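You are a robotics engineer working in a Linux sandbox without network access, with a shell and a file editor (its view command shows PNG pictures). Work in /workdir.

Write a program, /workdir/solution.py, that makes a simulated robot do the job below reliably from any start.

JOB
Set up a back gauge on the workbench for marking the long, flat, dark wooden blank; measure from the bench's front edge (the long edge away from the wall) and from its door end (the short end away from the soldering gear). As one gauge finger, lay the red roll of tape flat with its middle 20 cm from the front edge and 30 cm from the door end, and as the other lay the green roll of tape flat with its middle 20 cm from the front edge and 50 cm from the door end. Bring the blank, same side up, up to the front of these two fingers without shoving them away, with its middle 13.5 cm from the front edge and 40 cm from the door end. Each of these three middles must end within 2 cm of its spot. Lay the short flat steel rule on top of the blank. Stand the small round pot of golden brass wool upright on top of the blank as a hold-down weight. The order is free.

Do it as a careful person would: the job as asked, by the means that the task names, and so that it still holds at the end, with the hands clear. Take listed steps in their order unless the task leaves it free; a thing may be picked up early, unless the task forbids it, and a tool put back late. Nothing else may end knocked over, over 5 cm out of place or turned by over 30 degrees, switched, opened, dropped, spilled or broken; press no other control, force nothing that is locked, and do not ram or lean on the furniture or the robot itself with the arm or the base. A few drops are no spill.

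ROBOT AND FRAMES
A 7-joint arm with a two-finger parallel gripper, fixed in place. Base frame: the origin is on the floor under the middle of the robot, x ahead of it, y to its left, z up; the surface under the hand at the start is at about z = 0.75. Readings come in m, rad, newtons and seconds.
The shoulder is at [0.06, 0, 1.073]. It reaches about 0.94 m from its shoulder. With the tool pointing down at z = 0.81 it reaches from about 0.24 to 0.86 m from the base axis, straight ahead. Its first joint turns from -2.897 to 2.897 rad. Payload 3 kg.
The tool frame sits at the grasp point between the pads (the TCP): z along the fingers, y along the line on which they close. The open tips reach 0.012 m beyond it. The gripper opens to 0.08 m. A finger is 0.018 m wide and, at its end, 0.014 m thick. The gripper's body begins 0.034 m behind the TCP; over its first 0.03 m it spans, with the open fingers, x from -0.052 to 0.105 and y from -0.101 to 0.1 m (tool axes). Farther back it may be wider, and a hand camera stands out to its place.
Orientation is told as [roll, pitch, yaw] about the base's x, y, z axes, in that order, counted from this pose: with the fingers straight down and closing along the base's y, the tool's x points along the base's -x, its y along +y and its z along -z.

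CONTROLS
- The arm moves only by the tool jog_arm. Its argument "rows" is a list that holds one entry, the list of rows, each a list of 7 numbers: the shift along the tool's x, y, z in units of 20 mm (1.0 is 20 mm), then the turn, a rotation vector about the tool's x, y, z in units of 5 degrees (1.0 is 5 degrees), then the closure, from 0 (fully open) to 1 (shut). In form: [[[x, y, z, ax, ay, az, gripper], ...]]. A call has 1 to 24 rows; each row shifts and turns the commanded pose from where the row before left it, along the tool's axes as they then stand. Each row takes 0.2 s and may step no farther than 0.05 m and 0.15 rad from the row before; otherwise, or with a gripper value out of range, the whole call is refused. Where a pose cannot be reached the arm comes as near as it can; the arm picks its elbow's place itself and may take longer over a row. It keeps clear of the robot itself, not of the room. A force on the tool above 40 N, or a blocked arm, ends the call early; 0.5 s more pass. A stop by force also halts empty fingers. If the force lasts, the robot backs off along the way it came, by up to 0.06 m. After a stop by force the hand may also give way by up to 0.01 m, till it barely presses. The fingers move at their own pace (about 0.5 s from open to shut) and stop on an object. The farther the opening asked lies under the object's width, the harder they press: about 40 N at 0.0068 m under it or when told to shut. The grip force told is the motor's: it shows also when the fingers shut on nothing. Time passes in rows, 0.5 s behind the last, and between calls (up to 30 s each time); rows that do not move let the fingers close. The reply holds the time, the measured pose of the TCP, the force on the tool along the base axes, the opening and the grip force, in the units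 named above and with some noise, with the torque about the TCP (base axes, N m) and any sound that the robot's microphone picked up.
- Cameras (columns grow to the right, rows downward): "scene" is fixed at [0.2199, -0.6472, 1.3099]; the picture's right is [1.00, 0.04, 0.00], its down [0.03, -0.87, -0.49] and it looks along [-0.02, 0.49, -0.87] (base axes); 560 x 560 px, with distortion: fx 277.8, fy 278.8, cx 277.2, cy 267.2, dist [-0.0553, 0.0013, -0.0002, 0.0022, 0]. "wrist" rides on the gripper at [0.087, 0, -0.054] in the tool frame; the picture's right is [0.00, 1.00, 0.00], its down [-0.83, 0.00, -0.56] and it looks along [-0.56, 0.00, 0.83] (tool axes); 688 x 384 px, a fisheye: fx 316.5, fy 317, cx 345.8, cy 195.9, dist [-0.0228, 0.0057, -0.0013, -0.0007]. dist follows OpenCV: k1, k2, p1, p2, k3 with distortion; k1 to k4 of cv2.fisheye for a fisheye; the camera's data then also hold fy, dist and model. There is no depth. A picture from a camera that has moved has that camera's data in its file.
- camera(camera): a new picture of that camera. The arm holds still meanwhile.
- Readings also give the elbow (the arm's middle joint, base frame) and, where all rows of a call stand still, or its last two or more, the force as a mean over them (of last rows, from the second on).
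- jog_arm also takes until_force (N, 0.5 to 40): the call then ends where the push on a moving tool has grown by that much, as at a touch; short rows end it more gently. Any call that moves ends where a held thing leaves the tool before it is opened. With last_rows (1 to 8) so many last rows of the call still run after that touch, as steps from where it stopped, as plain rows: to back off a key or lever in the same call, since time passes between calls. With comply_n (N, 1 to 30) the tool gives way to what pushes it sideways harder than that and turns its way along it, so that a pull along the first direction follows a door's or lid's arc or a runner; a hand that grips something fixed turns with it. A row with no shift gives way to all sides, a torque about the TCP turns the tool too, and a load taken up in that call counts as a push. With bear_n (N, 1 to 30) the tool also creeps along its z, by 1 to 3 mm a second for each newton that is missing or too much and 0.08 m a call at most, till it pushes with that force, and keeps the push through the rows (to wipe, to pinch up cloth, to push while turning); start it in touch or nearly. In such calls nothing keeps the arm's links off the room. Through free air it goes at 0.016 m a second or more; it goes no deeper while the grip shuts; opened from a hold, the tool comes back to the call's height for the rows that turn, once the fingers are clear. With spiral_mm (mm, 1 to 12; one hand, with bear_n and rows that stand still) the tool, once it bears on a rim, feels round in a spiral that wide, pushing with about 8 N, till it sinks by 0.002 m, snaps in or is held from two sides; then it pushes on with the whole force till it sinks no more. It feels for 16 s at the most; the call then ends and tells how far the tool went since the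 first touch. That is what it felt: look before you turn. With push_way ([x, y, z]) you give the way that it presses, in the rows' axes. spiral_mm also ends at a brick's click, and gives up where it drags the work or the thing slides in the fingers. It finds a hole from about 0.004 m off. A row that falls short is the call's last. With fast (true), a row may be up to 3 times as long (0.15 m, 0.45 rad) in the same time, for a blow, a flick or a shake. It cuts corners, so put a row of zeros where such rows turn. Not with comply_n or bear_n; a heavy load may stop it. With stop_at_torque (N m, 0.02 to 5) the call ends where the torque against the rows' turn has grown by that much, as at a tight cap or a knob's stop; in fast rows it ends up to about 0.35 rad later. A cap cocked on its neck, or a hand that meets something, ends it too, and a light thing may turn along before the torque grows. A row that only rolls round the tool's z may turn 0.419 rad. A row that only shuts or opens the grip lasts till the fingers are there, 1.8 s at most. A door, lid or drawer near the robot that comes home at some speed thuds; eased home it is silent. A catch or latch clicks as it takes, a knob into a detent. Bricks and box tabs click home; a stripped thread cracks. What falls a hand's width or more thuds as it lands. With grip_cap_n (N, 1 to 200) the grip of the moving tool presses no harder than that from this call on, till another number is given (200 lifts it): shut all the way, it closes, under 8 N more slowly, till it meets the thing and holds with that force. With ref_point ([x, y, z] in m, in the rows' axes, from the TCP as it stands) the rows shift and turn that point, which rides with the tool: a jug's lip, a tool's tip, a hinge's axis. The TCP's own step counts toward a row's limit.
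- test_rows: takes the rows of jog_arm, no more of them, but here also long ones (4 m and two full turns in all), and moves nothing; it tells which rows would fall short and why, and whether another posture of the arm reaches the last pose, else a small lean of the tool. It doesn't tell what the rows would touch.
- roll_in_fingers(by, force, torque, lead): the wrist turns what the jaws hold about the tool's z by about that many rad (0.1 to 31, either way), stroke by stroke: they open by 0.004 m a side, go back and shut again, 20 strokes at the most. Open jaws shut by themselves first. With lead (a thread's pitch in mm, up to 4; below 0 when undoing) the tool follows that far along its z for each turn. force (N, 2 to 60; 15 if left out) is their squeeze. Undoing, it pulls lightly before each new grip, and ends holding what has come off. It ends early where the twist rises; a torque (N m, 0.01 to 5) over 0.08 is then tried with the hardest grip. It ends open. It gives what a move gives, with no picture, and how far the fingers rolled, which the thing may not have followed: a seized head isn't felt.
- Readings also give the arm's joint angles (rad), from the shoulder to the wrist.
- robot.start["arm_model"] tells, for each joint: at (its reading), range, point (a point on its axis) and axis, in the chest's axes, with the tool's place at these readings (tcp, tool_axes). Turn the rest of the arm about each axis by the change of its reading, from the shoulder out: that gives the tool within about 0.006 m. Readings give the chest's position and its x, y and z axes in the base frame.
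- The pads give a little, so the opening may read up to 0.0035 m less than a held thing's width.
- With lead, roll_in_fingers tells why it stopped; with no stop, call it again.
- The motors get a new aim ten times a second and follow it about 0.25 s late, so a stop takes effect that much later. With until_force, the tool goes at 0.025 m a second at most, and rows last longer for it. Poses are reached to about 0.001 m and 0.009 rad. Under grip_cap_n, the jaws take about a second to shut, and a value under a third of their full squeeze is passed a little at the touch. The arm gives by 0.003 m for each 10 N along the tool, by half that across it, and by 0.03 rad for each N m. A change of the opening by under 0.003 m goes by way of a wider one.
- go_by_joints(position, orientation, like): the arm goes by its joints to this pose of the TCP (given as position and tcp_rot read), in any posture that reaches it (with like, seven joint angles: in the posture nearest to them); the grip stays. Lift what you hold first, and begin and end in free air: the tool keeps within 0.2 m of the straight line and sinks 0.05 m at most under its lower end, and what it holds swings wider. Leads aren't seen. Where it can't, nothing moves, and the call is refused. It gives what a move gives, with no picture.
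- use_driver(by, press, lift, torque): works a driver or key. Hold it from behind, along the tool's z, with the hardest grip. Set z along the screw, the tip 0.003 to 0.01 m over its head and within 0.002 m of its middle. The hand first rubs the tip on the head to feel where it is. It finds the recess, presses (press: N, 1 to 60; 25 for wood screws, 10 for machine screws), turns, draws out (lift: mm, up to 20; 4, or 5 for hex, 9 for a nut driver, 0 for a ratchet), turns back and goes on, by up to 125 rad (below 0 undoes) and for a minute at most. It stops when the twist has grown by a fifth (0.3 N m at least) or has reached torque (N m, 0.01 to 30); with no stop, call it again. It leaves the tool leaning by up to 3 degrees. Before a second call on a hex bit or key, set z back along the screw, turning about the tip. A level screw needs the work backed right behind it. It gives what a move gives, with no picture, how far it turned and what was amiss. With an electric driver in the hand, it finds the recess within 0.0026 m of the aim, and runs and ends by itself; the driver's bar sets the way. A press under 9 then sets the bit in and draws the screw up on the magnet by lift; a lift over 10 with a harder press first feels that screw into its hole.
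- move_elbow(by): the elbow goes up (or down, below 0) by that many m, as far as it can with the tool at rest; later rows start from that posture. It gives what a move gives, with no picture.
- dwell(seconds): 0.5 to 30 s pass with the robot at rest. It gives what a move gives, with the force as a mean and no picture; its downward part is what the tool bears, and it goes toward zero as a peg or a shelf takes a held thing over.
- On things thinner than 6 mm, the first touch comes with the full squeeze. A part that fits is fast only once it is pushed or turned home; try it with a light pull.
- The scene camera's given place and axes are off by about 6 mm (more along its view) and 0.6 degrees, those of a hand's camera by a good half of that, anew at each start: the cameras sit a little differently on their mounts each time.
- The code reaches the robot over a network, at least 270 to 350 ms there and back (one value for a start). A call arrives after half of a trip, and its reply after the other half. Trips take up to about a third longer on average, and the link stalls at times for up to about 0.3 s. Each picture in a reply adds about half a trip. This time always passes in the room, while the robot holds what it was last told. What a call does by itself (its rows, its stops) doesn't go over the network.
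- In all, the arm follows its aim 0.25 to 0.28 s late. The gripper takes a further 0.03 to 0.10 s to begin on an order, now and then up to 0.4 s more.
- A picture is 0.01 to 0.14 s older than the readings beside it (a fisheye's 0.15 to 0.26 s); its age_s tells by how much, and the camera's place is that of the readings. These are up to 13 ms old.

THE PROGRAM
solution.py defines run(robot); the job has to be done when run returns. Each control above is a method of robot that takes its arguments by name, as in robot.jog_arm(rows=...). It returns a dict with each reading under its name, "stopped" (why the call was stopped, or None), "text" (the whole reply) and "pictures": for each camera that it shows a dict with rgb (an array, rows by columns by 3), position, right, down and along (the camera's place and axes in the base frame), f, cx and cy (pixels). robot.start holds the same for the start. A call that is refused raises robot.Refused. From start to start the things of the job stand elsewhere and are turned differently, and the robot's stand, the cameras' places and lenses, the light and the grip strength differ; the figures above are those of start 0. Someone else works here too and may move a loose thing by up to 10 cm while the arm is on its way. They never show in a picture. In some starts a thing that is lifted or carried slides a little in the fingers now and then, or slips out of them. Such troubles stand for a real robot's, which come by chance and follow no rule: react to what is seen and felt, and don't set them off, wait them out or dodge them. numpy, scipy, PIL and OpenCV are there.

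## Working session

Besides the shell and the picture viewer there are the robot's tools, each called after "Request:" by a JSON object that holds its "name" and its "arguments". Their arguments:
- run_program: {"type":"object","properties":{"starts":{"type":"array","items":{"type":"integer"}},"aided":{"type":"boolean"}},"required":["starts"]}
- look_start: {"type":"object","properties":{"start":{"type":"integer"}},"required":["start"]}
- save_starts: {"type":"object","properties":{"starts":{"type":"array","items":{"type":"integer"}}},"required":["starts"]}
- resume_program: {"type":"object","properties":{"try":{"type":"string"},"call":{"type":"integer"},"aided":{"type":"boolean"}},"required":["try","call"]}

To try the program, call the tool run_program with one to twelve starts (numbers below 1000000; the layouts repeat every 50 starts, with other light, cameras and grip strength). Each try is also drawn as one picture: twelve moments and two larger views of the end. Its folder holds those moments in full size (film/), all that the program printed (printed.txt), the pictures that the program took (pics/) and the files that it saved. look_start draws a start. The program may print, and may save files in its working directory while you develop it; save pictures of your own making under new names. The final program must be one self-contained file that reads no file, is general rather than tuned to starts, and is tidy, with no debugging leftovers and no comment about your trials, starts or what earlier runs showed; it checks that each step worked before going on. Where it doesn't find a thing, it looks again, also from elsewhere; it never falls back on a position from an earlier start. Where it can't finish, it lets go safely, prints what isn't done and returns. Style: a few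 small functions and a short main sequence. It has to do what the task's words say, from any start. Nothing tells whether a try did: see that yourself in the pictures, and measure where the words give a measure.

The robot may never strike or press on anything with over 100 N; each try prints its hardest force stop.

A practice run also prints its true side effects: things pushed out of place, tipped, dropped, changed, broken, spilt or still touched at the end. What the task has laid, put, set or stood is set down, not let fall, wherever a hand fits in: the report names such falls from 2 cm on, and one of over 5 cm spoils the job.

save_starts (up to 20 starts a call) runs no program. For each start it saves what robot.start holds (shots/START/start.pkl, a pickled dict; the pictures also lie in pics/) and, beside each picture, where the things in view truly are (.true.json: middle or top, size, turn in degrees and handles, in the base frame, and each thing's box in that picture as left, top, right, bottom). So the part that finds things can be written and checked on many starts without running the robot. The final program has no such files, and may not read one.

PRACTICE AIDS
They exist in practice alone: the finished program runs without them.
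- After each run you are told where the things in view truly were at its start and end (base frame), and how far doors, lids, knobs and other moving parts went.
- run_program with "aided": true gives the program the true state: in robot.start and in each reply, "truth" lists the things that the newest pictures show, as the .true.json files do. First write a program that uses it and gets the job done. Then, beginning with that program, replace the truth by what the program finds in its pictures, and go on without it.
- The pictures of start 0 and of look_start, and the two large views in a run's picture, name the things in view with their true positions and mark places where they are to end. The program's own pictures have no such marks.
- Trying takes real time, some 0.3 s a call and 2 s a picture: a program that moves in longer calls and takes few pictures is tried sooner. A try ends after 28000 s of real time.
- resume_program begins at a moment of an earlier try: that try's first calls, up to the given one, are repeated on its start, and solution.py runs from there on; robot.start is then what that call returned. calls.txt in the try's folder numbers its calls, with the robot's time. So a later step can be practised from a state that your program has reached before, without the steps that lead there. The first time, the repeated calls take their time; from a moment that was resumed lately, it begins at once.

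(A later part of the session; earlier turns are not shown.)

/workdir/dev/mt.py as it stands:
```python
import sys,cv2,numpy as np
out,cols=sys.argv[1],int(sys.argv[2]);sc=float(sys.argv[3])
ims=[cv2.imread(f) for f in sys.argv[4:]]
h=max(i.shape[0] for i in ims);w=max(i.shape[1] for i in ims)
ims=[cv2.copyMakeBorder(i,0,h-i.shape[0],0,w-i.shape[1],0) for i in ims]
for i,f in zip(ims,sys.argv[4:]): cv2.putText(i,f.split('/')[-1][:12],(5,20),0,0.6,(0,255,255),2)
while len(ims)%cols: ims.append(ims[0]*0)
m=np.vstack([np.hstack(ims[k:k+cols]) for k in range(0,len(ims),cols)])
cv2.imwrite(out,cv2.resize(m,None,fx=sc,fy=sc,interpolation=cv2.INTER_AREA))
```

Request:
{"name": "run_program", "arguments": {"starts": [118,119,120,121,122,123]}}

```text
start 118: the program ran to its end; ended at 301 s after 158 calls; force stops 0; side effects: none; picture: runs/042_start118/film.png
truly, at the start (base frame, m): insulating tape middle [0.353, 0.594, 0.759], turned -45.0 degrees; workbench front top [0.24, 0.424, 0.75], turned -45.0 degrees; insulating tape middle [0.284, 0.646, 0.759], turned 69.0 degrees; dark timber offcut middle [0.482, 0.071, 0.765], turned -45.0 degrees; steel rule middle [0.407, 0.57, 0.751], turned 43.0 degrees; brass wool tip cleaner middle [0.452, 0.481, 0.763], turned -45.0 degrees
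truly, at the end (base frame, m): insulating tape middle [0.134, 0.632, 0.759], turned -45.0 degrees; workbench front top [0.24, 0.424, 0.75], turned -45.0 degrees; insulating tape middle [0.277, 0.492, 0.759], turned 70.0 degrees; dark timber offcut middle [0.164, 0.516, 0.765], turned -43.0 degrees; steel rule middle [0.163, 0.515, 0.776], turned 137.0 degrees; brass wool tip cleaner middle [0.234, 0.45, 0.788], turned -43.0 degrees; desoldering pump middle [0.281, 0.812, 0.759], turned 10.0 degrees; pump release button middle [0.3, 0.816, 0.771], slid to -0.0 (shut 0.0, open 0.002); pump plunger middle [0.322, 0.82, 0.763], slid to 0.034 (shut 0.0, open 0.036); tweezers leg middle [0.427, 0.724, 0.755], turned to -0.0 degrees (shut 0.0, open 4.0); steel tweezers middle [0.421, 0.715, 0.751], turned -128.0 degrees; blown fuse middle [0.402, 0.783, 0.756], turned 31.0 degrees; switcher chip middle [0.423, 0.805, 0.756], turned 31.0 degrees; red test probe middle [0.489, 0.707, 0.755], turned -110.0 degrees; black lead plug middle [0.548, 0.631, 0.789], turned -68.0 degrees; player front panel middle [0.565, 0.527, 0.789], turned 40.0 degrees
truly, parts that move: meter dial turns from 0 (shut) to 180 (open) degrees: 90 at the start, 90 to 90 on the way, 90 at the end; tweezers leg turns from 0 (shut) to 4 (open) degrees: -0 at the start, -0 to -0 on the way, -0 at the end; pump plunger slides from 0 (shut) to 36 (open) mm: 34 at the start, 34 to 34 on the way, 34 at the end; pump release button slides from 0 (shut) to 2 (open) mm: -0 at the start, -0 to -0 on the way, -0 at the end; narrow ribbon cable turns from -12 (shut) to 80 (open) degrees: 2 at the start, 2 to 2 on the way, 2 at the end; select button slides from 0 (shut) to 2 (open) mm: -0 at the start, -0 to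 -0 on the way, -0 at the end; top grey drawer unit drawer slides from 0 (shut) to 455 (open) mm: 0 at the start, 0 to 0 on the way, 0 at the end
end t=301 pics=44 cpu=16  front0.58/0.18 f0.53 f0.51 f0.52 f0.51 f0.36 red gre bla pot rul

start 119: the program ran to its end; ended at 342 s after 181 calls; force stops 0; side effects: none; picture: runs/042_start119/film.png
truly, at the start (base frame, m): insulating tape middle [0.357, 0.62, 0.759], turned -62.0 degrees; workbench front top [0.24, 0.424, 0.75], turned -45.0 degrees; insulating tape middle [0.283, 0.665, 0.759], turned -45.0 degrees; dark timber offcut middle [0.413, 0.217, 0.765], turned -45.0 degrees; steel rule middle [0.431, 0.545, 0.751], turned -45.0 degrees; brass wool tip cleaner middle [0.453, 0.481, 0.764], turned -45.0 degrees; player front panel middle [0.565, 0.526, 0.789], turned 40.0 degrees; large cross screwdriver middle [0.564, 0.46, 0.795], turned -133.0 degrees; red lead plug middle [0.555, 0.614, 0.789], turned -68.0 degrees; black lead plug middle [0.548, 0.631, 0.789], turned -68.0 degrees; player top cover middle [0.641, 0.472, 0.765], turned -50.0 degrees; meter dial middle [0.588, 0.647, 0.796], turned to 90.0 degrees (shut 0.0, open 180.0)
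truly, at the end (base frame, m): insulating tape middle [0.134, 0.63, 0.759], turned -58.0 degrees; workbench front top [0.24, 0.424, 0.75], turned -45.0 degrees; insulating tape middle [0.275, 0.492, 0.759], turned -45.0 degrees; dark timber offcut middle [0.164, 0.517, 0.765], turned -42.0 degrees; steel rule middle [0.164, 0.515, 0.776], turned 137.0 degrees; brass wool tip cleaner middle [0.239, 0.448, 0.788], turned -43.0 degrees; desoldering pump middle [0.281, 0.812, 0.759], turned 10.0 degrees; pump release button middle [0.3, 0.816, 0.771], slid to -0.0 (shut 0.0, open 0.002); pump plunger middle [0.323, 0.82, 0.763], slid to 0.034 (shut 0.0, open 0.036); tweezers leg middle [0.428, 0.724, 0.755], turned to -0.0 degrees (shut 0.0, open 4.0); steel tweezers middle [0.421, 0.715, 0.751], turned -128.0 degrees; blown fuse middle [0.402, 0.783, 0.756], turned 31.0 degrees; switcher chip middle [0.423, 0.804, 0.756], turned 31.0 degrees; red test probe middle [0.489, 0.707, 0.755], turned -110.0 degrees; black lead plug middle [0.548, 0.631, 0.789], turned -68.0 degrees; player front panel middle [0.565, 0.526, 0.789], turned 40.0 degrees
truly, parts that move: meter dial turns from 0 (shut) to 180 (open) degrees: 90 at the start, 90 to 90 on the way, 90 at the end; tweezers leg turns from 0 (shut) to 4 (open) degrees: -0 at the start, -0 to -0 on the way, -0 at the end; pump release button slides from 0 (shut) to 2 (open) mm: -0 at the start, -0 to -0 on the way, -0 at the end; pump plunger slides from 0 (shut) to 36 (open) mm: 34 at the start, 34 to 34 on the way, 34 at the end; narrow ribbon cable turns from -12 (shut) to 80 (open) degrees: 2 at the start, 2 to 2 on the way, 2 at the end; select button slides from 0 (shut) to 2 (open) mm: -0 at the start, -0 to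 -0 on the way, -0 at the end; wide ribbon cable turns from -12 (shut) to 80 (open) degrees: -0 at the start, -0 to -0 on the way, -0 at the end
end t=342 pics=47 cpu=18  front0.65/0.14 f0.56 f0.54 f0.54 f0.53 f0.37 red gre bla bla pot rul

start 120: the program ran to its end; ended at 338 s after 175 calls; force stops 0; side effects: none; picture: runs/042_start120/film.png
truly, at the start (base frame, m): insulating tape middle [0.27, 0.598, 0.759], turned -121.0 degrees; workbench front top [0.17, 0.424, 0.75], turned -45.0 degrees; insulating tape middle [0.212, 0.665, 0.759], turned -45.0 degrees; dark timber offcut middle [0.462, 0.18, 0.765], turned -45.0 degrees; steel rule middle [0.35, 0.527, 0.751], turned -131.0 degrees; brass wool tip cleaner middle [0.382, 0.481, 0.763], turned -45.0 degrees
truly, at the end (base frame, m): insulating tape middle [0.061, 0.634, 0.759], turned -122.0 degrees; workbench front top [0.17, 0.424, 0.75], turned -45.0 degrees; insulating tape middle [0.203, 0.492, 0.759], turned -45.0 degrees; dark timber offcut middle [0.091, 0.519, 0.765], turned -43.0 degrees; steel rule middle [0.091, 0.518, 0.776], turned 136.0 degrees; brass wool tip cleaner middle [0.165, 0.451, 0.788], turned -32.0 degrees; desoldering pump middle [0.21, 0.812, 0.759], turned 10.0 degrees; pump release button middle [0.229, 0.816, 0.771], slid to -0.0 (shut 0.0, open 0.002); pump plunger middle [0.252, 0.82, 0.763], slid to 0.034 (shut 0.0, open 0.036); tweezers leg middle [0.357, 0.724, 0.755], turned to -0.0 degrees (shut 0.0, open 4.0); steel tweezers middle [0.35, 0.715, 0.751], turned -128.0 degrees; blown fuse middle [0.331, 0.783, 0.756], turned 31.0 degrees; switcher chip middle [0.352, 0.805, 0.756], turned 31.0 degrees; red test probe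 middle [0.418, 0.707, 0.755], turned -110.0 degrees; black lead plug middle [0.477, 0.631, 0.789], turned -68.0 degrees
truly, parts that move: tweezers leg turns from 0 (shut) to 4 (open) degrees: -0 at the start, -0 to -0 on the way, -0 at the end; meter dial turns from 0 (shut) to 180 (open) degrees: 90 at the start, 90 to 90 on the way, 90 at the end; pump plunger slides from 0 (shut) to 36 (open) mm: 34 at the start, 34 to 34 on the way, 34 at the end; pump release button slides from 0 (shut) to 2 (open) mm: -0 at the start, -0 to -0 on the way, -0 at the end; narrow ribbon cable turns from -12 (shut) to 80 (open) degrees: 2 at the start, 2 to 2 on the way, 2 at the end; select button slides from 0 (shut) to 2 (open) mm: -0 at the start, -0 to -0 on the way, -0 at the end
end t=338 pics=47 cpu=19  front0.50/0.14 f0.51 f0.48 f0.49 f0.46 f0.36 red gre bla pot drag rul

start 121: the program ran to its end; ended at 879 s after 489 calls; force stops 1, the hardest at 40 N; side effects: none; picture: runs/042_start121/film.png
truly, at the start (base frame, m): insulating tape middle [0.36, 0.687, 0.759], turned 124.0 degrees; workbench front top [0.24, 0.495, 0.75], turned -45.0 degrees; insulating tape middle [0.283, 0.736, 0.759], turned -45.0 degrees; dark timber offcut middle [0.622, 0.234, 0.765], turned -45.0 degrees; steel rule middle [0.431, 0.615, 0.751], turned -45.0 degrees; brass wool tip cleaner middle [0.411, 0.595, 0.764], turned 50.0 degrees
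truly, at the end (base frame, m): insulating tape middle [0.133, 0.704, 0.759], turned 123.0 degrees; workbench front top [0.24, 0.495, 0.75], turned -45.0 degrees; insulating tape middle [0.275, 0.565, 0.759], turned -45.0 degrees; dark timber offcut middle [0.163, 0.588, 0.765], turned -43.0 degrees; steel rule middle [0.163, 0.588, 0.776], turned 137.0 degrees; brass wool tip cleaner middle [0.232, 0.524, 0.788], turned 64.0 degrees; desoldering pump middle [0.281, 0.883, 0.759], turned 10.0 degrees; pump release button middle [0.3, 0.886, 0.771], slid to -0.0 (shut 0.0, open 0.002); pump plunger middle [0.322, 0.89, 0.763], slid to 0.034 (shut 0.0, open 0.036); tweezers leg middle [0.427, 0.795, 0.755], turned to -0.0 degrees (shut 0.0, open 4.0); steel tweezers middle [0.42, 0.786, 0.751], turned -128.0 degrees; blown fuse middle [0.402, 0.854, 0.756], turned 31.0 degrees; switcher chip middle [0.423, 0.875, 0.756], turned 31.0 degrees; red test probe middle [0.489, 0.778, 0.755], turned -110.0 degrees; black lead plug middle [0.548, 0.702, 0.789], turned -68.0 degrees; player front panel middle [0.565, 0.597, 0.789], turned 40.0 degrees
truly, parts that move: tweezers leg turns from 0 (shut) to 4 (open) degrees: -0 at the start, -0 to -0 on the way, -0 at the end; pump plunger slides from 0 (shut) to 36 (open) mm: 34 at the start, 34 to 34 on the way, 34 at the end; pump release button slides from 0 (shut) to 2 (open) mm: -0 at the start, -0 to -0 on the way, -0 at the end; meter dial turns from 0 (shut) to 180 (open) degrees: 90 at the start, 90 to 90 on the way, 90 at the end; narrow ribbon cable turns from -12 (shut) to 80 (open) degrees: 2 at the start, 2 to 2 on the way, 2 at the end; wide ribbon cable turns from -12 (shut) to 80 (open) degrees: -0 at the start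, -0 to -0 on the way, -0 at the end; temperature dial turns from -125 (shut) to 125 (open) degrees: -125 at the start, -125 to -125 on the way, -125 at the end
end t=878 pics=127 cpu=45  front0.61/0.15 f0.50 f0.47 f0.49 f0.49 f0.33 red gre bla pot rul LOST rul LOST red pot:NOPICK moved:pot pot:NOPICK moved:bla bla LOST bla moved:pot pot STOPPED pot:NOPICK pot bla red pot rul LOST rul

start 122: the program ran to its end; ended at 380 s after 209 calls; force stops 0; side effects: none; picture: runs/042_start122/film.png
truly, at the start (base frame, m): insulating tape middle [0.335, 0.653, 0.759], turned -152.0 degrees; workbench front top [0.205, 0.46, 0.75], turned -45.0 degrees; insulating tape middle [0.283, 0.731, 0.759], turned -142.0 degrees; dark timber offcut middle [0.176, 0.343, 0.765], turned -45.0 degrees; steel rule middle [0.396, 0.58, 0.751], turned -45.0 degrees; brass wool tip cleaner middle [0.414, 0.575, 0.764], turned -128.0 degrees; soldering iron middle [0.723, 0.292, 0.789], turned 45.0 degrees; solder reel middle [0.752, 0.218, 0.761], turned 45.0 degrees; iron stand middle [0.731, 0.3, 0.779], turned -45.0 degrees; player top cover middle [0.606, 0.507, 0.765], turned -50.0 degrees; cleaning dish middle [0.73, 0.402, 0.76], turned -45.0 degrees; large cross screwdriver middle [0.529, 0.495, 0.795], turned -133.0 degrees
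truly, at the end (base frame, m): insulating tape middle [0.1, 0.666, 0.759], turned -153.0 degrees; workbench front top [0.205, 0.46, 0.75], turned -45.0 degrees; insulating tape middle [0.237, 0.524, 0.759], turned -140.0 degrees; dark timber offcut middle [0.126, 0.551, 0.765], turned -44.0 degrees; steel rule middle [0.126, 0.551, 0.776], turned 135.0 degrees; brass wool tip cleaner middle [0.198, 0.483, 0.788], turned -112.0 degrees; desoldering pump middle [0.246, 0.848, 0.759], turned 10.0 degrees; pump release button middle [0.265, 0.851, 0.771], slid to -0.0 (shut 0.0, open 0.002); pump plunger middle [0.287, 0.855, 0.763], slid to 0.034 (shut 0.0, open 0.036); tweezers leg middle [0.392, 0.759, 0.755], turned to -0.0 degrees (shut 0.0, open 4.0); steel tweezers middle [0.385, 0.751, 0.751], turned -128.0 degrees; blown fuse middle [0.367, 0.819, 0.756], turned 31.0 degrees; switcher chip middle [0.388, 0.84, 0.756], turned 31.0 degrees; red test probe middle [0.454, 0.743, 0.755], turned -110.0 degrees; black lead plug middle [0.513, 0.666, 0.789], turned -68.0 degrees; player front panel middle [0.53, 0.562, 0.789], turned 40.0 degrees
truly, parts that move: tweezers leg turns from 0 (shut) to 4 (open) degrees: -0 at the start, -0 to -0 on the way, -0 at the end; meter dial turns from 0 (shut) to 180 (open) degrees: 90 at the start, 90 to 90 on the way, 90 at the end; pump plunger slides from 0 (shut) to 36 (open) mm: 34 at the start, 34 to 34 on the way, 34 at the end; pump release button slides from 0 (shut) to 2 (open) mm: -0 at the start, -0 to -0 on the way, -0 at the end; narrow ribbon cable turns from -12 (shut) to 80 (open) degrees: 2 at the start, 2 to 2 on the way, 2 at the end; wide ribbon cable turns from -12 (shut) to 80 (open) degrees: -0 at the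 start, -0 to -0 on the way, -0 at the end
end t=379 pics=55 cpu=21  front0.55/0.15 f0.37 f0.35 f0.36 f0.35 f0.22 red moved:gre gre bla bla pot rul LOST rul

start 123: the program ran to its end; ended at 309 s after 173 calls; force stops 0; side effects: none; picture: runs/042_start123/film.png
truly, at the start (base frame, m): insulating tape middle [0.665, -0.283, 0.759], turned -135.0 degrees; workbench front top [0.495, -0.17, 0.75], turned -135.0 degrees; insulating tape middle [0.717, -0.194, 0.759], turned -124.0 degrees; dark timber offcut middle [0.21, -0.341, 0.765], turned -135.0 degrees; steel rule middle [0.615, -0.361, 0.751], turned -135.0 degrees; brass wool tip cleaner middle [0.551, -0.382, 0.764], turned -135.0 degrees; player front panel middle [0.597, -0.495, 0.789], turned -50.0 degrees; large cross screwdriver middle [0.531, -0.494, 0.795], turned 137.0 degrees; player top cover middle [0.542, -0.571, 0.765], turned -140.0 degrees; red lead plug middle [0.685, -0.484, 0.789], turned -158.0 degrees; white vape middle [0.554, -0.627, 0.791], turned -121.0 degrees; black lead plug middle [0.702, -0.478, 0.789], turned -158.0 degrees; oval cap middle [0.613, -0.61, 0.792], turned -157.0 degrees; soldering iron middle [0.327, -0.688, 0.789], turned -45.0 degrees; meter dial middle [0.718, -0.518, 0.796], turned to 90.0 degrees (shut 0.0, open 180.0); multimeter middle [0.726, -0.536, 0.787], turned -158.0 degrees
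truly, at the end (base frame, m): insulating tape middle [0.703, -0.065, 0.759], turned -128.0 degrees; workbench front top [0.495, -0.17, 0.75], turned -135.0 degrees; insulating tape middle [0.562, -0.203, 0.759], turned -124.0 degrees; dark timber offcut middle [0.59, -0.09, 0.765], turned -133.0 degrees; steel rule middle [0.588, -0.089, 0.776], turned 46.0 degrees; brass wool tip cleaner middle [0.521, -0.162, 0.788], turned -118.0 degrees; desoldering pump middle [0.883, -0.211, 0.759], turned -80.0 degrees; pump release button middle [0.886, -0.229, 0.771], slid to -0.0 (shut 0.0, open 0.002); pump plunger middle [0.89, -0.252, 0.763], slid to 0.034 (shut 0.0, open 0.036); tweezers leg middle [0.795, -0.357, 0.755], turned to -0.0 degrees (shut 0.0, open 4.0); steel tweezers middle [0.786, -0.35, 0.751], turned 142.0 degrees; blown fuse middle [0.854, -0.331, 0.756], turned -59.0 degrees; switcher chip middle [0.875, -0.353, 0.756], turned -59.0 degrees; red test probe middle [0.778, -0.418, 0.755], turned 160.0 degrees
truly, parts that move: meter dial turns from 0 (shut) to 180 (open) degrees: 90 at the start, 90 to 90 on the way, 90 at the end; temperature dial turns from -125 (shut) to 125 (open) degrees: -125 at the start, -125 to -125 on the way, -125 at the end; tweezers leg turns from 0 (shut) to 4 (open) degrees: -0 at the start, -0 to -0 on the way, -0 at the end; pump plunger slides from 0 (shut) to 36 (open) mm: 34 at the start, 34 to 34 on the way, 34 at the end; pump release button slides from 0 (shut) to 2 (open) mm: -0 at the start, -0 to -0 on the way, -0 at the end; narrow ribbon cable turns from -12 (shut) to 80 (open) degrees: 2 at the start, 2 to 2 on the way, 2 at the end; select button slides from 0 (shut) to 2 (open) mm: -0 at the start,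 -0 to -0 on the way, -0 at the end; wide ribbon cable turns from -12 (shut) to 80 (open) degrees: -0 at the start, -0 to -0 on the way, -0 at the end
end t=308 pics=48 cpu=17  front0.57/0.16 f0.46 f0.45 f0.45 f0.46 f0.40 red:NOPICK red gre bla pot rul
```

```bash
cd /workdir/runs/042_start121; ls; grep -v '^  see' log.txt | sed -n '20,200p' | cut -c1-150
```

```text
calls.txt
film
film.png
log.txt
pics
printed.txt
solution.py
state.pkl
truth.json
PICK red tape True (0.472 0.347) hd 150 h 0.0163 gap 0.0602 t=106
 via (0.450 0.260)
CARRY red tape True (0.300 0.200) goal (0.300 0.200) hd 150 h 0.0283 gap 0.0598 None t=112
   short stopped in row 9: the force on the tool changed by as much as was aske [] h 0.0171
 close 27 red tape 0.12 True t=122
REVIEW red tape 0.0011 True
 close 28 green tape 0.075 True t=126
PICK green tape True (0.385 0.326) hd 165 h 0.0157 gap 0.0594 t=133
 via (0.442 0.263)
CARRY green tape True (0.500 0.200) goal (0.500 0.200) hd 165 h 0.0281 gap 0.0594 None t=138
   short stopped in row 10: the force on the tool changed by as much as was ask [] h 0.0147
 close 29 green tape 0.12 True t=148
REVIEW green tape 0.0001 True
 close 30 blank 0.075 True t=152
PICK blank True (0.961 0.211) hd -180 h 0.0148 gap 0.0399 t=163
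 via (0.690 0.140)
CARRY blank True (0.385 0.138) goal (0.400 0.139) hd -178 h 0.0265 gap 0.0399 None t=177
   short stopped in row 9: the force on the tool changed by as much as was aske [] h 0.0148
 close 31 blank 0.17 True t=188
REVIEW blank 0.0018 True
 close 32 pot 0.075 True t=193
PICK pot True (0.569 0.319) hd 15 h 0.0200 gap 0.0549 t=201
 via (0.410 0.240)
CARRY pot True (0.496 0.142) goal (0.496 0.142) hd 17 h 0.0566 gap 0.0549 None t=211
   short stopped in row 8: the force on the tool changed by as much as was aske [] h 0.0447
 close 33 blank 0.17 True t=221
REVIEW blank 0.0017 True
 close 34 pot 0.12 True t=225
REVIEW pot 0.0023 True
 close 36 rule 0.12 True t=236
 close 37 rule 0.075 True t=240
   short stopped in row 18: the force on the tool changed by as much as was ask [] h 0.0132
PICK rule True (0.572 0.350) hd -2 h 0.0127 gap 0.0170 t=253
 via (0.410 0.260)
   short stopped in row 10: the held thing left the tool; the commanded pose is [] h 0.0395
CARRY rule False (0.521 0.324) goal (0.402 0.139) hd -178 h 0.0395 gap 0.0129 stopped in row 10: the held thing left the tool; the commanded pose is n
 close 38 blank 0.17 True t=264
REVIEW blank 0.0026 True
 close 39 rule 0.12 False t=268
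 close 40 rule 0.12 True t=270
REVIEW rule 0.2359 False
 close 41 rule 0.075 True t=273
   short stopped in row 18: the force on the tool changed by as much as was ask [] h 0.0131
PICK rule True (0.546 0.338) hd 23 h 0.0127 gap 0.0172 t=287
 via (0.410 0.260)
   short stopped in row 1: the held thing left the tool; the commanded pose is  [] h 0.0247
CARRY rule False (0.420 0.267) goal (0.401 0.139) hd -179 h 0.0247 gap 0.0133 stopped in row 1: the held thing left the tool; the commanded pose is no
 close 42 blank 0.17 False t=302
 close 43 blank 0.17 True t=304
REVIEW blank 0.0747 False
 close 44 rule 0.12 False t=309
 close 45 rule 0.12 True t=312
REVIEW rule 0.1658 False
 close 46 red tape 0.075 True t=317
PICK red tape True (0.299 0.200) hd 105 h 0.0158 gap 0.0615 t=326
 via (0.295 0.230)
CARRY red tape True (0.290 0.260) goal (0.290 0.260) hd 105 h 0.0281 gap 0.0615 None t=330
   short stopped in row 10: the force on the tool changed by as much as was ask [] h 0.0154
 close 47 red tape 0.12 True t=340
REVIEW red tape 0.0604 False
 close 48 pot 0.075 True t=344
   short stopped in row 6: the force on the tool changed by as much as was aske [] h 0.0364
PICK pot False (0.498 0.141) hd -133 h 0.0364 gap 0.0796 t=350
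 close 49 blank 0.17 True t=357
REVIEW blank 0.0752 False
 close 50 pot 0.12 True t=361
REVIEW pot 0.0503 False
 close 51 pot 0.075 False t=364
 close 52 blank 0.17 True t=370
REVIEW blank 0.0742 False
 close 64 pot 0.12 False t=412
 close 65 pot 0.12 False t=415
 close 70 pot 0.12 True t=433
REVIEW pot 0.0534 False
 close 71 pot 0.075 True t=436
   short stopped in row 6: the force on the tool changed by as much as was aske [] h 0.0382
PICK pot False (0.516 0.135) hd 135 h 0.0382 gap 0.0796 t=444
 close 72 blank 0.17 True t=449
REVIEW blank 0.0750 False
 close 73 pot 0.12 True t=454
REVIEW pot 0.0536 False
 close 74 blank 0.075 False t=459
 close 75 blank 0.17 True t=462
REVIEW blank 0.0788 False
 close 76 blank 0.075 True t=466
PICK blank True (0.343 0.136) hd -178 h 0.0144 gap 0.0400 t=477
 via (0.310 0.120)
   short stopped in row 4: the held thing left the tool; the commanded pose is  [] h 0.0529
CARRY blank False (0.343 0.137) goal (0.290 0.080) hd -178 h 0.0529 gap 0.0000 stopped in row 4: the held thing left the tool; the commanded pose is n
 close 77 blank 0.17 False t=486
 close 78 blank 0.17 True t=488
REVIEW blank 0.0835 False
 close 79 blank 0.075 True t=492
PICK blank True (0.342 0.132) hd -176 h 0.0145 gap 0.0399 t=503
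 via (0.310 0.120)
CARRY blank True (0.305 0.081) goal (0.290 0.080) hd -177 h 0.0267 gap 0.0400 None t=509
   short stopped in row 9: the force on the tool changed by as much as was aske [] h 0.0147
 close 80 blank 0.17 True t=520
REVIEW blank 0.1301 False
 close 81 pot 0.075 False t=525
 close 82 blank 0.17 True t=530
REVIEW blank 0.1297 False
 close 92 pot 0.12 False t=562
 close 95 pot 0.12 True t=572
REVIEW pot 0.1149 False
 close 96 pot 0.075 True t=575
PICK pot True (0.462 0.095) hd -180 h 0.0200 gap 0.0552 t=584
 via (0.490 0.100)
   short stopped in row 5: the force on the tool passed its limit at 40 N (the  [] h 0.0384
CARRY pot False (0.505 0.101) goal (0.630 0.100) hd -180 h 0.0384 gap 0.0552 stopped in row 5: the force on the tool passed its limit at 40 N (the rea
   short stopped in row 2: the force on the tool changed by as much as was aske [] h 0.0384
 close 97 blank 0.17 False t=598
 close 98 blank 0.17 True t=600
REVIEW blank 0.0980 False
 close 99 pot 0.12 True t=604
REVIEW pot 0.1145 False
 close 100 pot 0.075 True t=607
PICK pot False (0.498 0.107) hd -150 h 0.0197 gap 0.0475 t=615
   short stopped in row 2: the force on the tool changed by as much as was aske [] h 0.0196
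 close 101 blank 0.17 True t=626
REVIEW blank 0.1011 False
 close 102 pot 0.12 True t=630
REVIEW pot 0.1136 False
 close 103 pot 0.075 True t=633
PICK pot True (0.498 0.108) hd -150 h 0.0199 gap 0.0554 t=641
 via (0.530 0.120)
CARRY pot True (0.630 0.100) goal (0.630 0.100) hd -150 h 0.0317 gap 0.0553 None t=646
   short stopped in row 11: the force on the tool changed by as much as was ask [] h 0.0133
 close 104 blank 0.17 False t=659
 close 105 blank 0.17 False t=662
 close 106 blank 0.17 False t=664
 close 108 blank 0.17 True t=673
REVIEW blank 0.0745 False
 close 109 pot 0.12 True t=677
REVIEW pot 0.0948 False
 close 110 blank 0.075 True t=683
PICK blank True (0.337 0.086) hd -174 h 0.0150 gap 0.0401 t=694
 via (0.376 0.101)
CARRY blank True (0.385 0.139) goal (0.400 0.139) hd -178 h 0.0268 gap 0.0401 None t=699
   short stopped in row 9: the force on the tool changed by as much as was aske [] h 0.0151
 close 111 blank 0.17 True t=710
REVIEW blank 0.0034 True
 close 112 red tape 0.075 True t=715
PICK red tape True (0.290 0.260) hd 105 h 0.0158 gap 0.0612 t=724
 via (0.295 0.230)
CARRY red tape True (0.300 0.200) goal (0.300 0.200) hd 105 h 0.0529 gap 0.0612 None t=728
   short stopped in row 21: the force on the tool changed by as much as was ask [] h 0.0157
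 close 113 red tape 0.12 True t=740
REVIEW red tape 0.0010 True
 close 114 pot 0.075 True t=745
PICK pot True (0.639 0.089) hd 150 h 0.0201 gap 0.0552 t=753
 via (0.410 0.060)
CARRY pot True (0.498 0.141) goal (0.498 0.141) hd 152 h 0.0573 gap 0.0552 None t=763
   short stopped in row 8: the force on the tool changed by as much as was aske [] h 0.0455
 close 115 blank 0.17 True t=774
REVIEW blank 0.0032 True
 close 116 pot 0.12 True t=780
REVIEW pot 0.0013 True
 close 117 rule 0.075 True t=785
   short stopped in row 19: the force on the tool changed by as much as was ask [] h 0.0133
PICK rule True (0.424 0.269) hd 164 h 0.0129 gap 0.0171 t=800
 via (0.390 0.180)
CARRY rule False (0.425 0.269) goal (0.403 0.138) hd -178 h 0.0414 gap 0.0130 None t=802
   short stopped in row 1: the held thing left the tool; the commanded pose is  [] h 0.0420
 close 118 blank 0.17 True t=809
REVIEW blank 0.0036 True
 close 119 rule 0.12 True t=813
REVIEW rule 0.1610 False
 close 120 rule 0.075 True t=817
   short stopped in row 18: the force on the tool changed by as much as was ask [] h 0.0136
PICK rule True (0.425 0.267) hd 163 h 0.0130 gap 0.0169 t=831
 via (0.390 0.180)
CARRY rule True (0.403 0.138) goal (0.403 0.138) hd -178 h 0.0759 gap 0.0169 None t=837
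   short stopped in row 21: the force on the tool changed by as much as was ask [] h 0.0382
 close 121 blank 0.17 True t=850
REVIEW blank 0.0027 True
 close 122 rule 0.12 True t=854
REVIEW rule 0.0005 True
 close 123 red tape 0.12 True t=859
REVIEW red tape 0.0010 True
 close 124 green tape 0.12 True t=861
```

View /workdir/runs/042_start121/film.png

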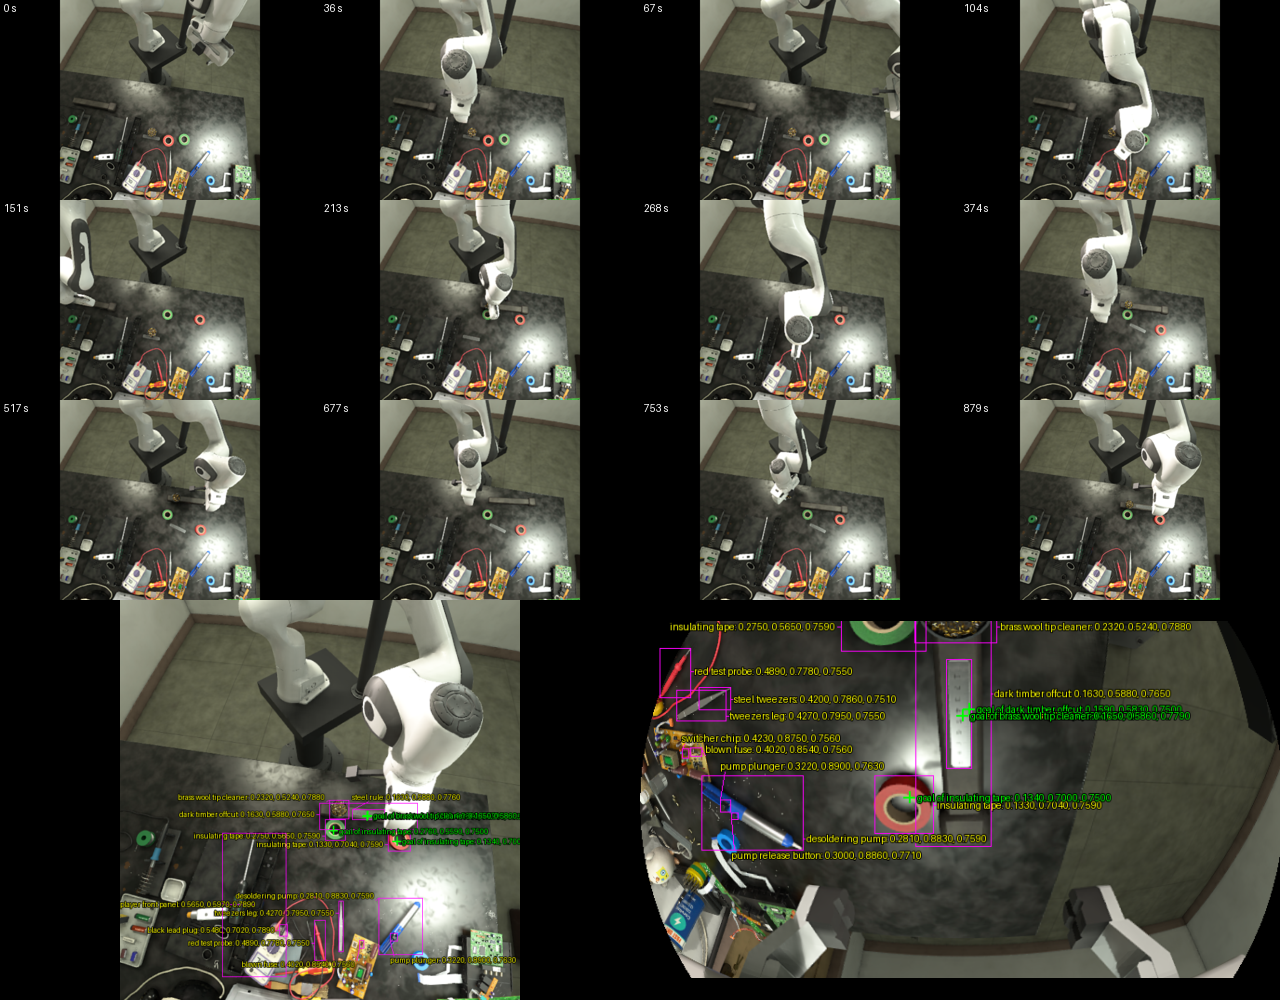

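```bash
cd /workdir/runs/042_start121; grep -n -E 'see (3[3-9]|4[0-9]|5[0-2]) (blank|pot)' log.txt | cut -c1-150; ls pics | head -8; ls pics | wc -l
```

```text
87:  see 33 pot 0.17/-0.00/0.70 (0.499 0.139) 2 0.025 
88:  see 33 blank 0.64 (0.402 0.139) 2 0.000 
93:  see 34 pot 0.08/-0.00/0.87 (0.501 0.141) 2 0.025 
109:  see 38 pot 0.16/-0.00/0.71 (0.499 0.140) 2 0.025 
110:  see 38 blank 0.64 (0.401 0.139) 1 0.000 
114:  see 39 pot 0.44/0.00/0.73 (0.499 0.149) 1 0.025 
131:  see 42 pot 0.15/-0.00/0.69 (0.499 0.140) 1 0.025 
132:  see 42 blank 0.64 (0.337 0.138) 1 0.000 
136:  see 43 pot 0.54/-0.00/0.39 (0.522 0.148) 2 0.000 
137:  see 43 blank 0.67 (0.327 0.138) 1 0.000 
142:  see 45 pot 0.57/-0.00/0.10 (0.499 0.124) 2 0.000 
156:  see 48 pot 0.52/-0.00/0.04 (0.498 0.140) 2 0.000 
162:  see 49 pot 0.54/-0.00/0.06 (0.523 0.149) 2 0.000 
163:  see 49 blank 0.68 (0.327 0.138) 1 0.000 
167:  see 50 pot 0.62/-0.00/0.06 (0.497 0.142) 2 0.000 
174:  see 52 blank 0.69 (0.327 0.138) 1 0.000 
000_scene.json
000_scene.png
000_wrist.json
000_wrist.png
003_wrist.json
003_wrist.png
005_wrist.json
005_wrist.png
258
```

```bash
cd /workdir/runs/042_start121; W=($(ls pics/*_wrist.png)); for i in 33 38 42 43 49 52; do echo ${W[$i]}; done; python3 /workdir/dev/mt.py /workdir/dev/m.png 2 1 ${W[33]} ${W[38]} ${W[42]} ${W[43]} ${W[49]} ${W[52]}
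```

```text
pics/149_wrist.png
pics/175_wrist.png
pics/199_wrist.png
pics/201_wrist.png
pics/233_wrist.png
pics/241_wrist.png
```

View /workdir/dev/m.png

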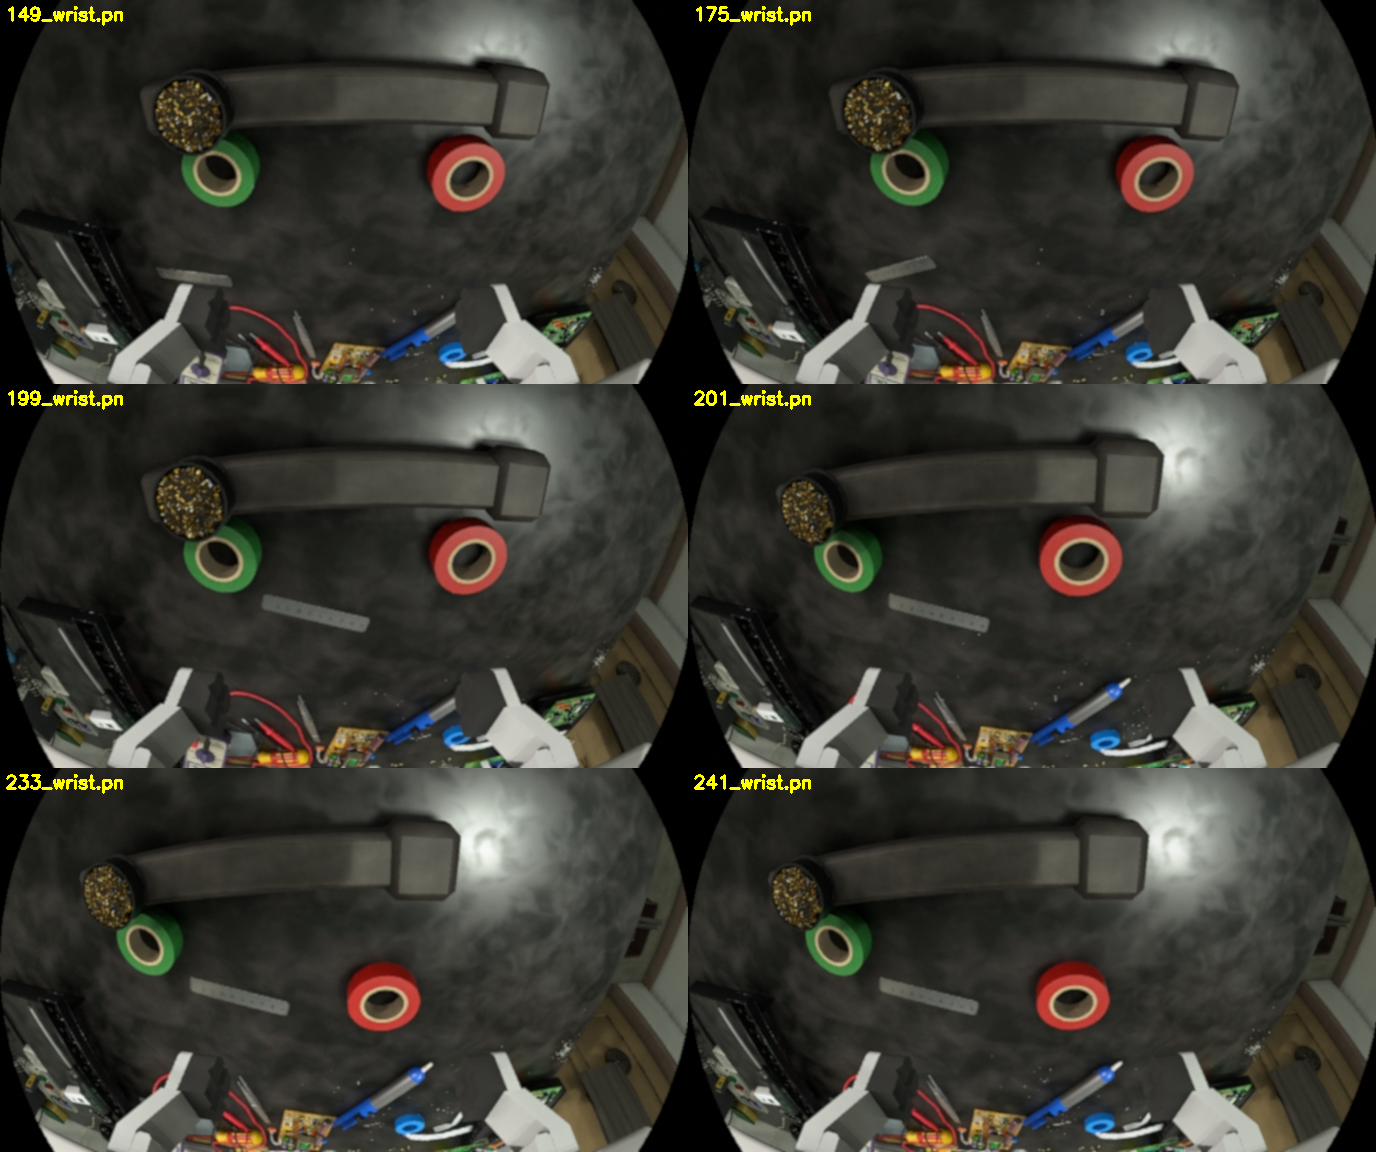

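```bash
cd /workdir/runs; for r in 118 119 120 122 123; do echo == $r; grep -E 'see [0-9]+ blank|PICK blank|CARRY (blank|rule|pot)|REVIEW blank|DRAG|PICK red' 042_start$r/log.txt | cut -c1-110 | tail -n 22; done; ls /workdir/keep /workdir/runs; du -sh /workdir/keep /workdir/runs; df -h /workdir | tail -1; nproc
```

```text
== 118
  see 19 blank 0.40 None 
  see 20 blank 0.58 (0.941 0.048) 0 0.000 
  see 21 blank 0.85 (0.943 0.046) 0 0.000 
PICK red tape True (0.482 0.326) hd 150 h 0.0158 gap 0.0615 t=105
  see 30 blank 0.87 (0.940 0.046) -0 0.000 
PICK blank True (0.924 0.047) hd 180 h 0.0143 gap 0.0399 t=162
CARRY blank True (0.385 0.138) goal (0.400 0.139) hd -178 h 0.0264 gap 0.0399 None t=173
  see 31 blank 0.78 (0.402 0.138) 2 0.000 
REVIEW blank 0.0028 True
CARRY pot True (0.497 0.141) goal (0.497 0.141) hd 2 h 0.0567 gap 0.0553 None t=210
  see 33 blank 0.66 (0.403 0.138) 2 0.000 
REVIEW blank 0.0030 True
CARRY rule True (0.403 0.138) goal (0.403 0.138) hd -178 h 0.0497 gap 0.0174 None t=262
  see 38 blank 0.60 (0.403 0.138) 2 0.000 
REVIEW blank 0.0037 True
  see 42 blank 0.60 (0.403 0.138) 2 0.000 
REVIEW blank 0.0029 True
== 119
  see 20 blank 0.71 (0.787 0.103) 0 0.000 
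  see 21 blank 0.83 (0.792 0.101) 0 0.000 
PICK red tape True (0.468 0.348) hd 150 h 0.0159 gap 0.0600 t=108
  see 30 blank 0.86 (0.789 0.100) -0 0.000 
PICK blank True (0.774 0.101) hd 180 h 0.0156 gap 0.0398 t=166
CARRY blank True (0.385 0.139) goal (0.400 0.139) hd -178 h 0.0270 gap 0.0399 None t=174
  see 31 blank 0.81 (0.424 0.139) 2 0.000 
  see 32 blank 0.82 (0.424 0.139) 2 0.000 
REVIEW blank 0.0240 False
  see 33 blank 0.78 (0.422 0.138) 2 0.000 
PICK blank True (0.407 0.138) hd -178 h 0.0149 gap 0.0399 t=203
CARRY blank True (0.385 0.139) goal (0.400 0.139) hd -178 h 0.0269 gap 0.0399 None t=209
  see 34 blank 0.80 (0.404 0.138) 3 0.000 
REVIEW blank 0.0045 True
CARRY pot True (0.499 0.142) goal (0.499 0.142) hd 3 h 0.0569 gap 0.0552 None t=247
  see 36 blank 0.69 (0.403 0.137) 2 0.000 
REVIEW blank 0.0038 True
CARRY rule True (0.403 0.137) goal (0.403 0.137) hd -178 h 0.0495 gap 0.0171 None t=304
  see 41 blank 0.56 (0.404 0.138) 3 0.000 
REVIEW blank 0.0046 True
  see 45 blank 0.56 (0.404 0.138) 2 0.000 
REVIEW blank 0.0038 True
== 120
  see 19 blank 0.38 None 
  see 20 blank 0.63 (0.903 0.162) 0 0.000 
  see 21 blank 0.82 (0.904 0.160) 0 0.000 
PICK red tape True (0.472 0.321) hd 165 h 0.0163 gap 0.0610 t=104
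  see 30 blank 0.86 (0.902 0.160) -0 0.000 
PICK blank True (0.887 0.160) hd 179 h 0.0151 gap 0.0400 t=161
CARRY blank True (0.385 0.139) goal (0.400 0.139) hd -178 h 0.0271 gap 0.0400 None t=172
  see 31 blank 0.80 (0.401 0.138) 2 0.000 
REVIEW blank 0.0023 True
CARRY pot True (0.497 0.141) goal (0.496 0.141) hd 17 h 0.0567 gap 0.0551 None t=208
  see 33 blank 0.69 (0.402 0.138) 2 0.000 
REVIEW blank 0.0021 True
DRAG (0.555 0.332) (0.510 0.340)
  see 38 blank 0.69 (0.402 0.138) 2 0.000 
REVIEW blank 0.0028 True
CARRY rule True (0.402 0.138) goal (0.402 0.138) hd -178 h 0.0494 gap 0.0169 None t=301
  see 41 blank 0.61 (0.402 0.139) 2 0.000 
REVIEW blank 0.0018 True
  see 45 blank 0.61 (0.401 0.138) 2 0.000 
REVIEW blank 0.0023 True
== 122
  see 34 blank 0.78 (0.584 0.030) 2 0.000 
PICK blank True (0.568 0.030) hd -178 h 0.0152 gap 0.0400 t=180
CARRY blank True (0.385 0.139) goal (0.400 0.139) hd -178 h 0.0265 gap 0.0397 None t=186
  see 35 blank 0.77 (0.415 0.139) 2 0.000 
  see 36 blank 0.80 (0.415 0.139) 2 0.000 
REVIEW blank 0.0151 False
  see 37 blank 0.78 (0.414 0.139) 2 0.000 
PICK blank True (0.399 0.138) hd -178 h 0.0158 gap 0.0400 t=214
CARRY blank True (0.385 0.139) goal (0.400 0.139) hd -178 h 0.0269 gap 0.0400 None t=219
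  see 38 blank 0.78 (0.401 0.138) 2 0.000 
REVIEW blank 0.0020 True
CARRY pot True (0.496 0.141) goal (0.496 0.141) hd 17 h 0.0574 gap 0.0548 None t=253
  see 40 blank 0.68 (0.401 0.138) 2 0.000 
REVIEW blank 0.0015 True
CARRY rule False (0.516 0.325) goal (0.401 0.138) hd -178 h 0.0233 gap 0.0132 stopped in row 11: the held thin
  see 45 blank 0.67 (0.401 0.138) 2 0.000 
REVIEW blank 0.0025 True
CARRY rule True (0.401 0.138) goal (0.401 0.138) hd -178 h 0.0488 gap 0.0168 None t=344
  see 49 blank 0.59 (0.401 0.138) 2 0.000 
REVIEW blank 0.0015 True
  see 53 blank 0.58 (0.401 0.138) 2 0.000 
REVIEW blank 0.0023 True
== 123
  see 19 blank 0.43 (0.526 0.012) 2 0.000 
  see 20 blank 0.35 None 
  see 21 blank 0.69 (0.840 0.050) -1 0.000 
  see 22 blank 0.85 (0.846 0.046) 0 0.000 
PICK red tape False (0.483 0.327) hd 150 h 0.0314 gap 0.0800 t=102
PICK red tape True (0.486 0.264) hd 150 h 0.0165 gap 0.0608 t=119
  see 34 blank 0.88 (0.844 0.046) -0 0.000 
PICK blank True (0.829 0.046) hd 179 h 0.0145 gap 0.0401 t=174
CARRY blank True (0.385 0.138) goal (0.400 0.139) hd -178 h 0.0267 gap 0.0401 None t=184
  see 35 blank 0.76 (0.400 0.137) 2 0.000 
REVIEW blank 0.0024 True
CARRY pot True (0.495 0.140) goal (0.495 0.140) hd 17 h 0.0570 gap 0.0552 None t=219
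  see 37 blank 0.68 (0.400 0.137) 1 0.000 
REVIEW blank 0.0036 True
CARRY rule True (0.400 0.137) goal (0.400 0.137) hd -179 h 0.0506 gap 0.0169 None t=274
  see 42 blank 0.58 (0.401 0.138) 2 0.000 
REVIEW blank 0.0014 True
  see 46 blank 0.61 (0.400 0.137) 2 0.000 
REVIEW blank 0.0023 True
/workdir/keep:
040_start111
041_start112
041_start114
041_start115

/workdir/runs:
002_start1
004_start4
005_start4
006_start4
007_start4
008_start6
009_start6
010_start6
011_start18
012_start0
012_start8
013_start1
013_start2
013_start20
013_start21
013_start22
013_start23
013_start24
013_start25
013_start3
013_start6
014_start1
015_start22
016_start1
016_start22
017_start22
018_start0
019_start0
019_start22
019_start8
020_start1
020_start18
020_start20
020_start21
020_start24
020_start6
021_start10
021_start15
021_start2
021_start22
021_start3
021_start8
022_start11
022_start12
022_start13
022_start5
022_start7
022_start9
023_start14
023_start16
023_start17
023_start19
023_start26
023_start27
023_start28
023_start29
024_start29
025_start50
025_start56
025_start67
025_start70
025_start73
025_start75
026_start30
026_start31
026_start32
026_start33
026_start34
026_start35
026_start36
026_start37
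026_start38
026_start39
027_start33
029_start33
034_start39
035_start33
036_start33
036_start36
036_start383
036_start39
036_start550
036_start86
037_start101
037_start102
037_start103
037_start104
037_start105
037_start106
037_start107
037_start108
037_start109
037_start110
038_start106
038_start111
038_start112
038_start113
038_start114
038_start115
038_start116
038_start117
038_start156
038_start206
039_start111
040_start111
041_start112
041_start114
041_start115
042_start118
042_start119
042_start120
042_start121
042_start122
042_start123
151M	/workdir/keep
429M	/workdir/runs
/dev/vda        252G  2.5G   79G   3% /
2
```

```bash
cd /workdir/dev; cat data.py | head -50; echo ------; cat t25.py | head -50; ls /workdir/keep/* | head -30
```

```text
import sys,json,glob,pickle,cv2,numpy as np
np.set_printoptions(precision=3,suppress=True,linewidth=200)
def source(*parts):
    g={};exec(''.join(open(f'/workdir/dev/{p}.py').read() for p in parts),g);return g
def load(f):
    p=json.load(open(f[:-4]+'.json'));p={k:(np.array(v) if isinstance(v,list) else v) for k,v in p.items()}
    p['rgb']=cv2.imread(f)[...,::-1].copy();return p
RUNS=sorted(glob.glob('/workdir/runs/01[23]_start*'),key=lambda r:int(r.split('start')[1]))
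def dataset(run,Pose):
    T=json.load(open(run+'/truth.json'));F=sorted(glob.glob(run+'/pics/*wrist.png'))
    b=[t for t in T[0]['truth'] if t['name']=='workbench front'][0]
    p=Pose(np.array(b['top'][:2]),np.radians(b['yaw']));B=Pose(p.at(-0.52,-0.13),p.angle)
    return B,[(e['tag'],f,e['truth']) for e,f in zip(T,F)]
def montage(ims,cols,out='/workdir/dev/m.png',sc=1):
    ims=[np.clip(i if i.ndim==3 else np.dstack([i]*3),0,255).astype('u1') for i in ims]
    h=max(i.shape[0] for i in ims)+2;w=max(i.shape[1] for i in ims)+2
    ims=[cv2.copyMakeBorder(i,0,h-i.shape[0],0,w-i.shape[1],0,value=(0,0,255)) for i in ims]
    while len(ims)%cols: ims.append(ims[0]*0)
    m=np.vstack([np.hstack(ims[k:k+cols]) for k in range(0,len(ims),cols)])
    cv2.imwrite(out,cv2.resize(m[...,::-1],None,fx=sc,fy=sc,interpolation=cv2.INTER_AREA))
def newruns(pat='0[1-9][0-9]_start*'):
    import os
    return [r for r in sorted(glob.glob('/workdir/runs/'+pat)) if os.path.exists(r+'/state.pkl')]
def newset(run,Pose):
    S=pickle.load(open(run+'/state.pkl','rb'));T=json.load(open(run+'/truth.json'));F=sorted(glob.glob(run+'/pics/*wrist.png'))[1:]
    return Pose(*S['bench']),S['mount'],[(k+1,f,t) for k,(f,t) in enumerate(zip(F,T))]
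def allsets(Pose):
    M=pickle.load(open('/workdir/dev/mounts.pkl','rb'))
    for r in RUNS:
        B,D=dataset(r,Pose);yield r,B,M[r],[d for d in D if not d[0].startswith(('held','lost','start'))]
    for r in newruns():
        yield (r,*newset(r,Pose))
------
from data import *
from multiprocessing import Pool
g=source('a_head','a_view','a_arm','a_scene');globals().update(g)
def one(r):
    S=pickle.load(open(r+'/state.pkl','rb'));B=Pose(*S['bench']);F=sorted(glob.glob(r+'/pics/*wrist.png'))
    z=np.zeros(6);V=[View(load(f),z) for f in F[:8]]
    lines=[Pose(0.35*unit(w),w-np.pi/2) for w in np.radians(np.arange(0,360,2))]
    out=[]
    for vs in (V[1:4],V[1:2],V[2:3],V[3:4]):
        c,l=best_edge(vs,lines,0.7,0.25,0.008,0.15)
        ok=abs(B.local(l.xy)[1])<0.03 and abs(wrap(l.angle-B.angle))<0.08
        out.append('%.2f%s'%(c,'+' if ok else '-')+('(v%.2f)'%B.local(vs[0].xy)[1] if len(vs)==1 else ''))
    fine=[]
    for n,m in ((5,z),(14,S['mount'])):
        V=[View(load(f),m) for f in F[:n]];V=[v for v in V if B.local(v.xy)[1]>0.02]
        fine.append('%.2f'%best_edge(V,[B.moved(0.45,0,t) for t in np.linspace(-.02,.02,9)],0.45,0.024,0.002)[0])
    return r[14:],*out,'fine',*fine
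R=[r for r in newruns() if int(r[14:17])>=25 and '026_start33' not in r]
with Pool(8) as p:
    for o in p.map(one,R): print(*o)
/workdir/keep/040_start111:
calls.txt
film
film.png
log.txt
pics
printed.txt
solution.py
state.pkl
truth.json

/workdir/keep/041_start112:
calls.txt
film
film.png
log.txt
pics
printed.txt
solution.py
state.pkl
truth.json

/workdir/keep/041_start114:
calls.txt
film
film.png
log.txt
pics
printed.txt
solution.py
```

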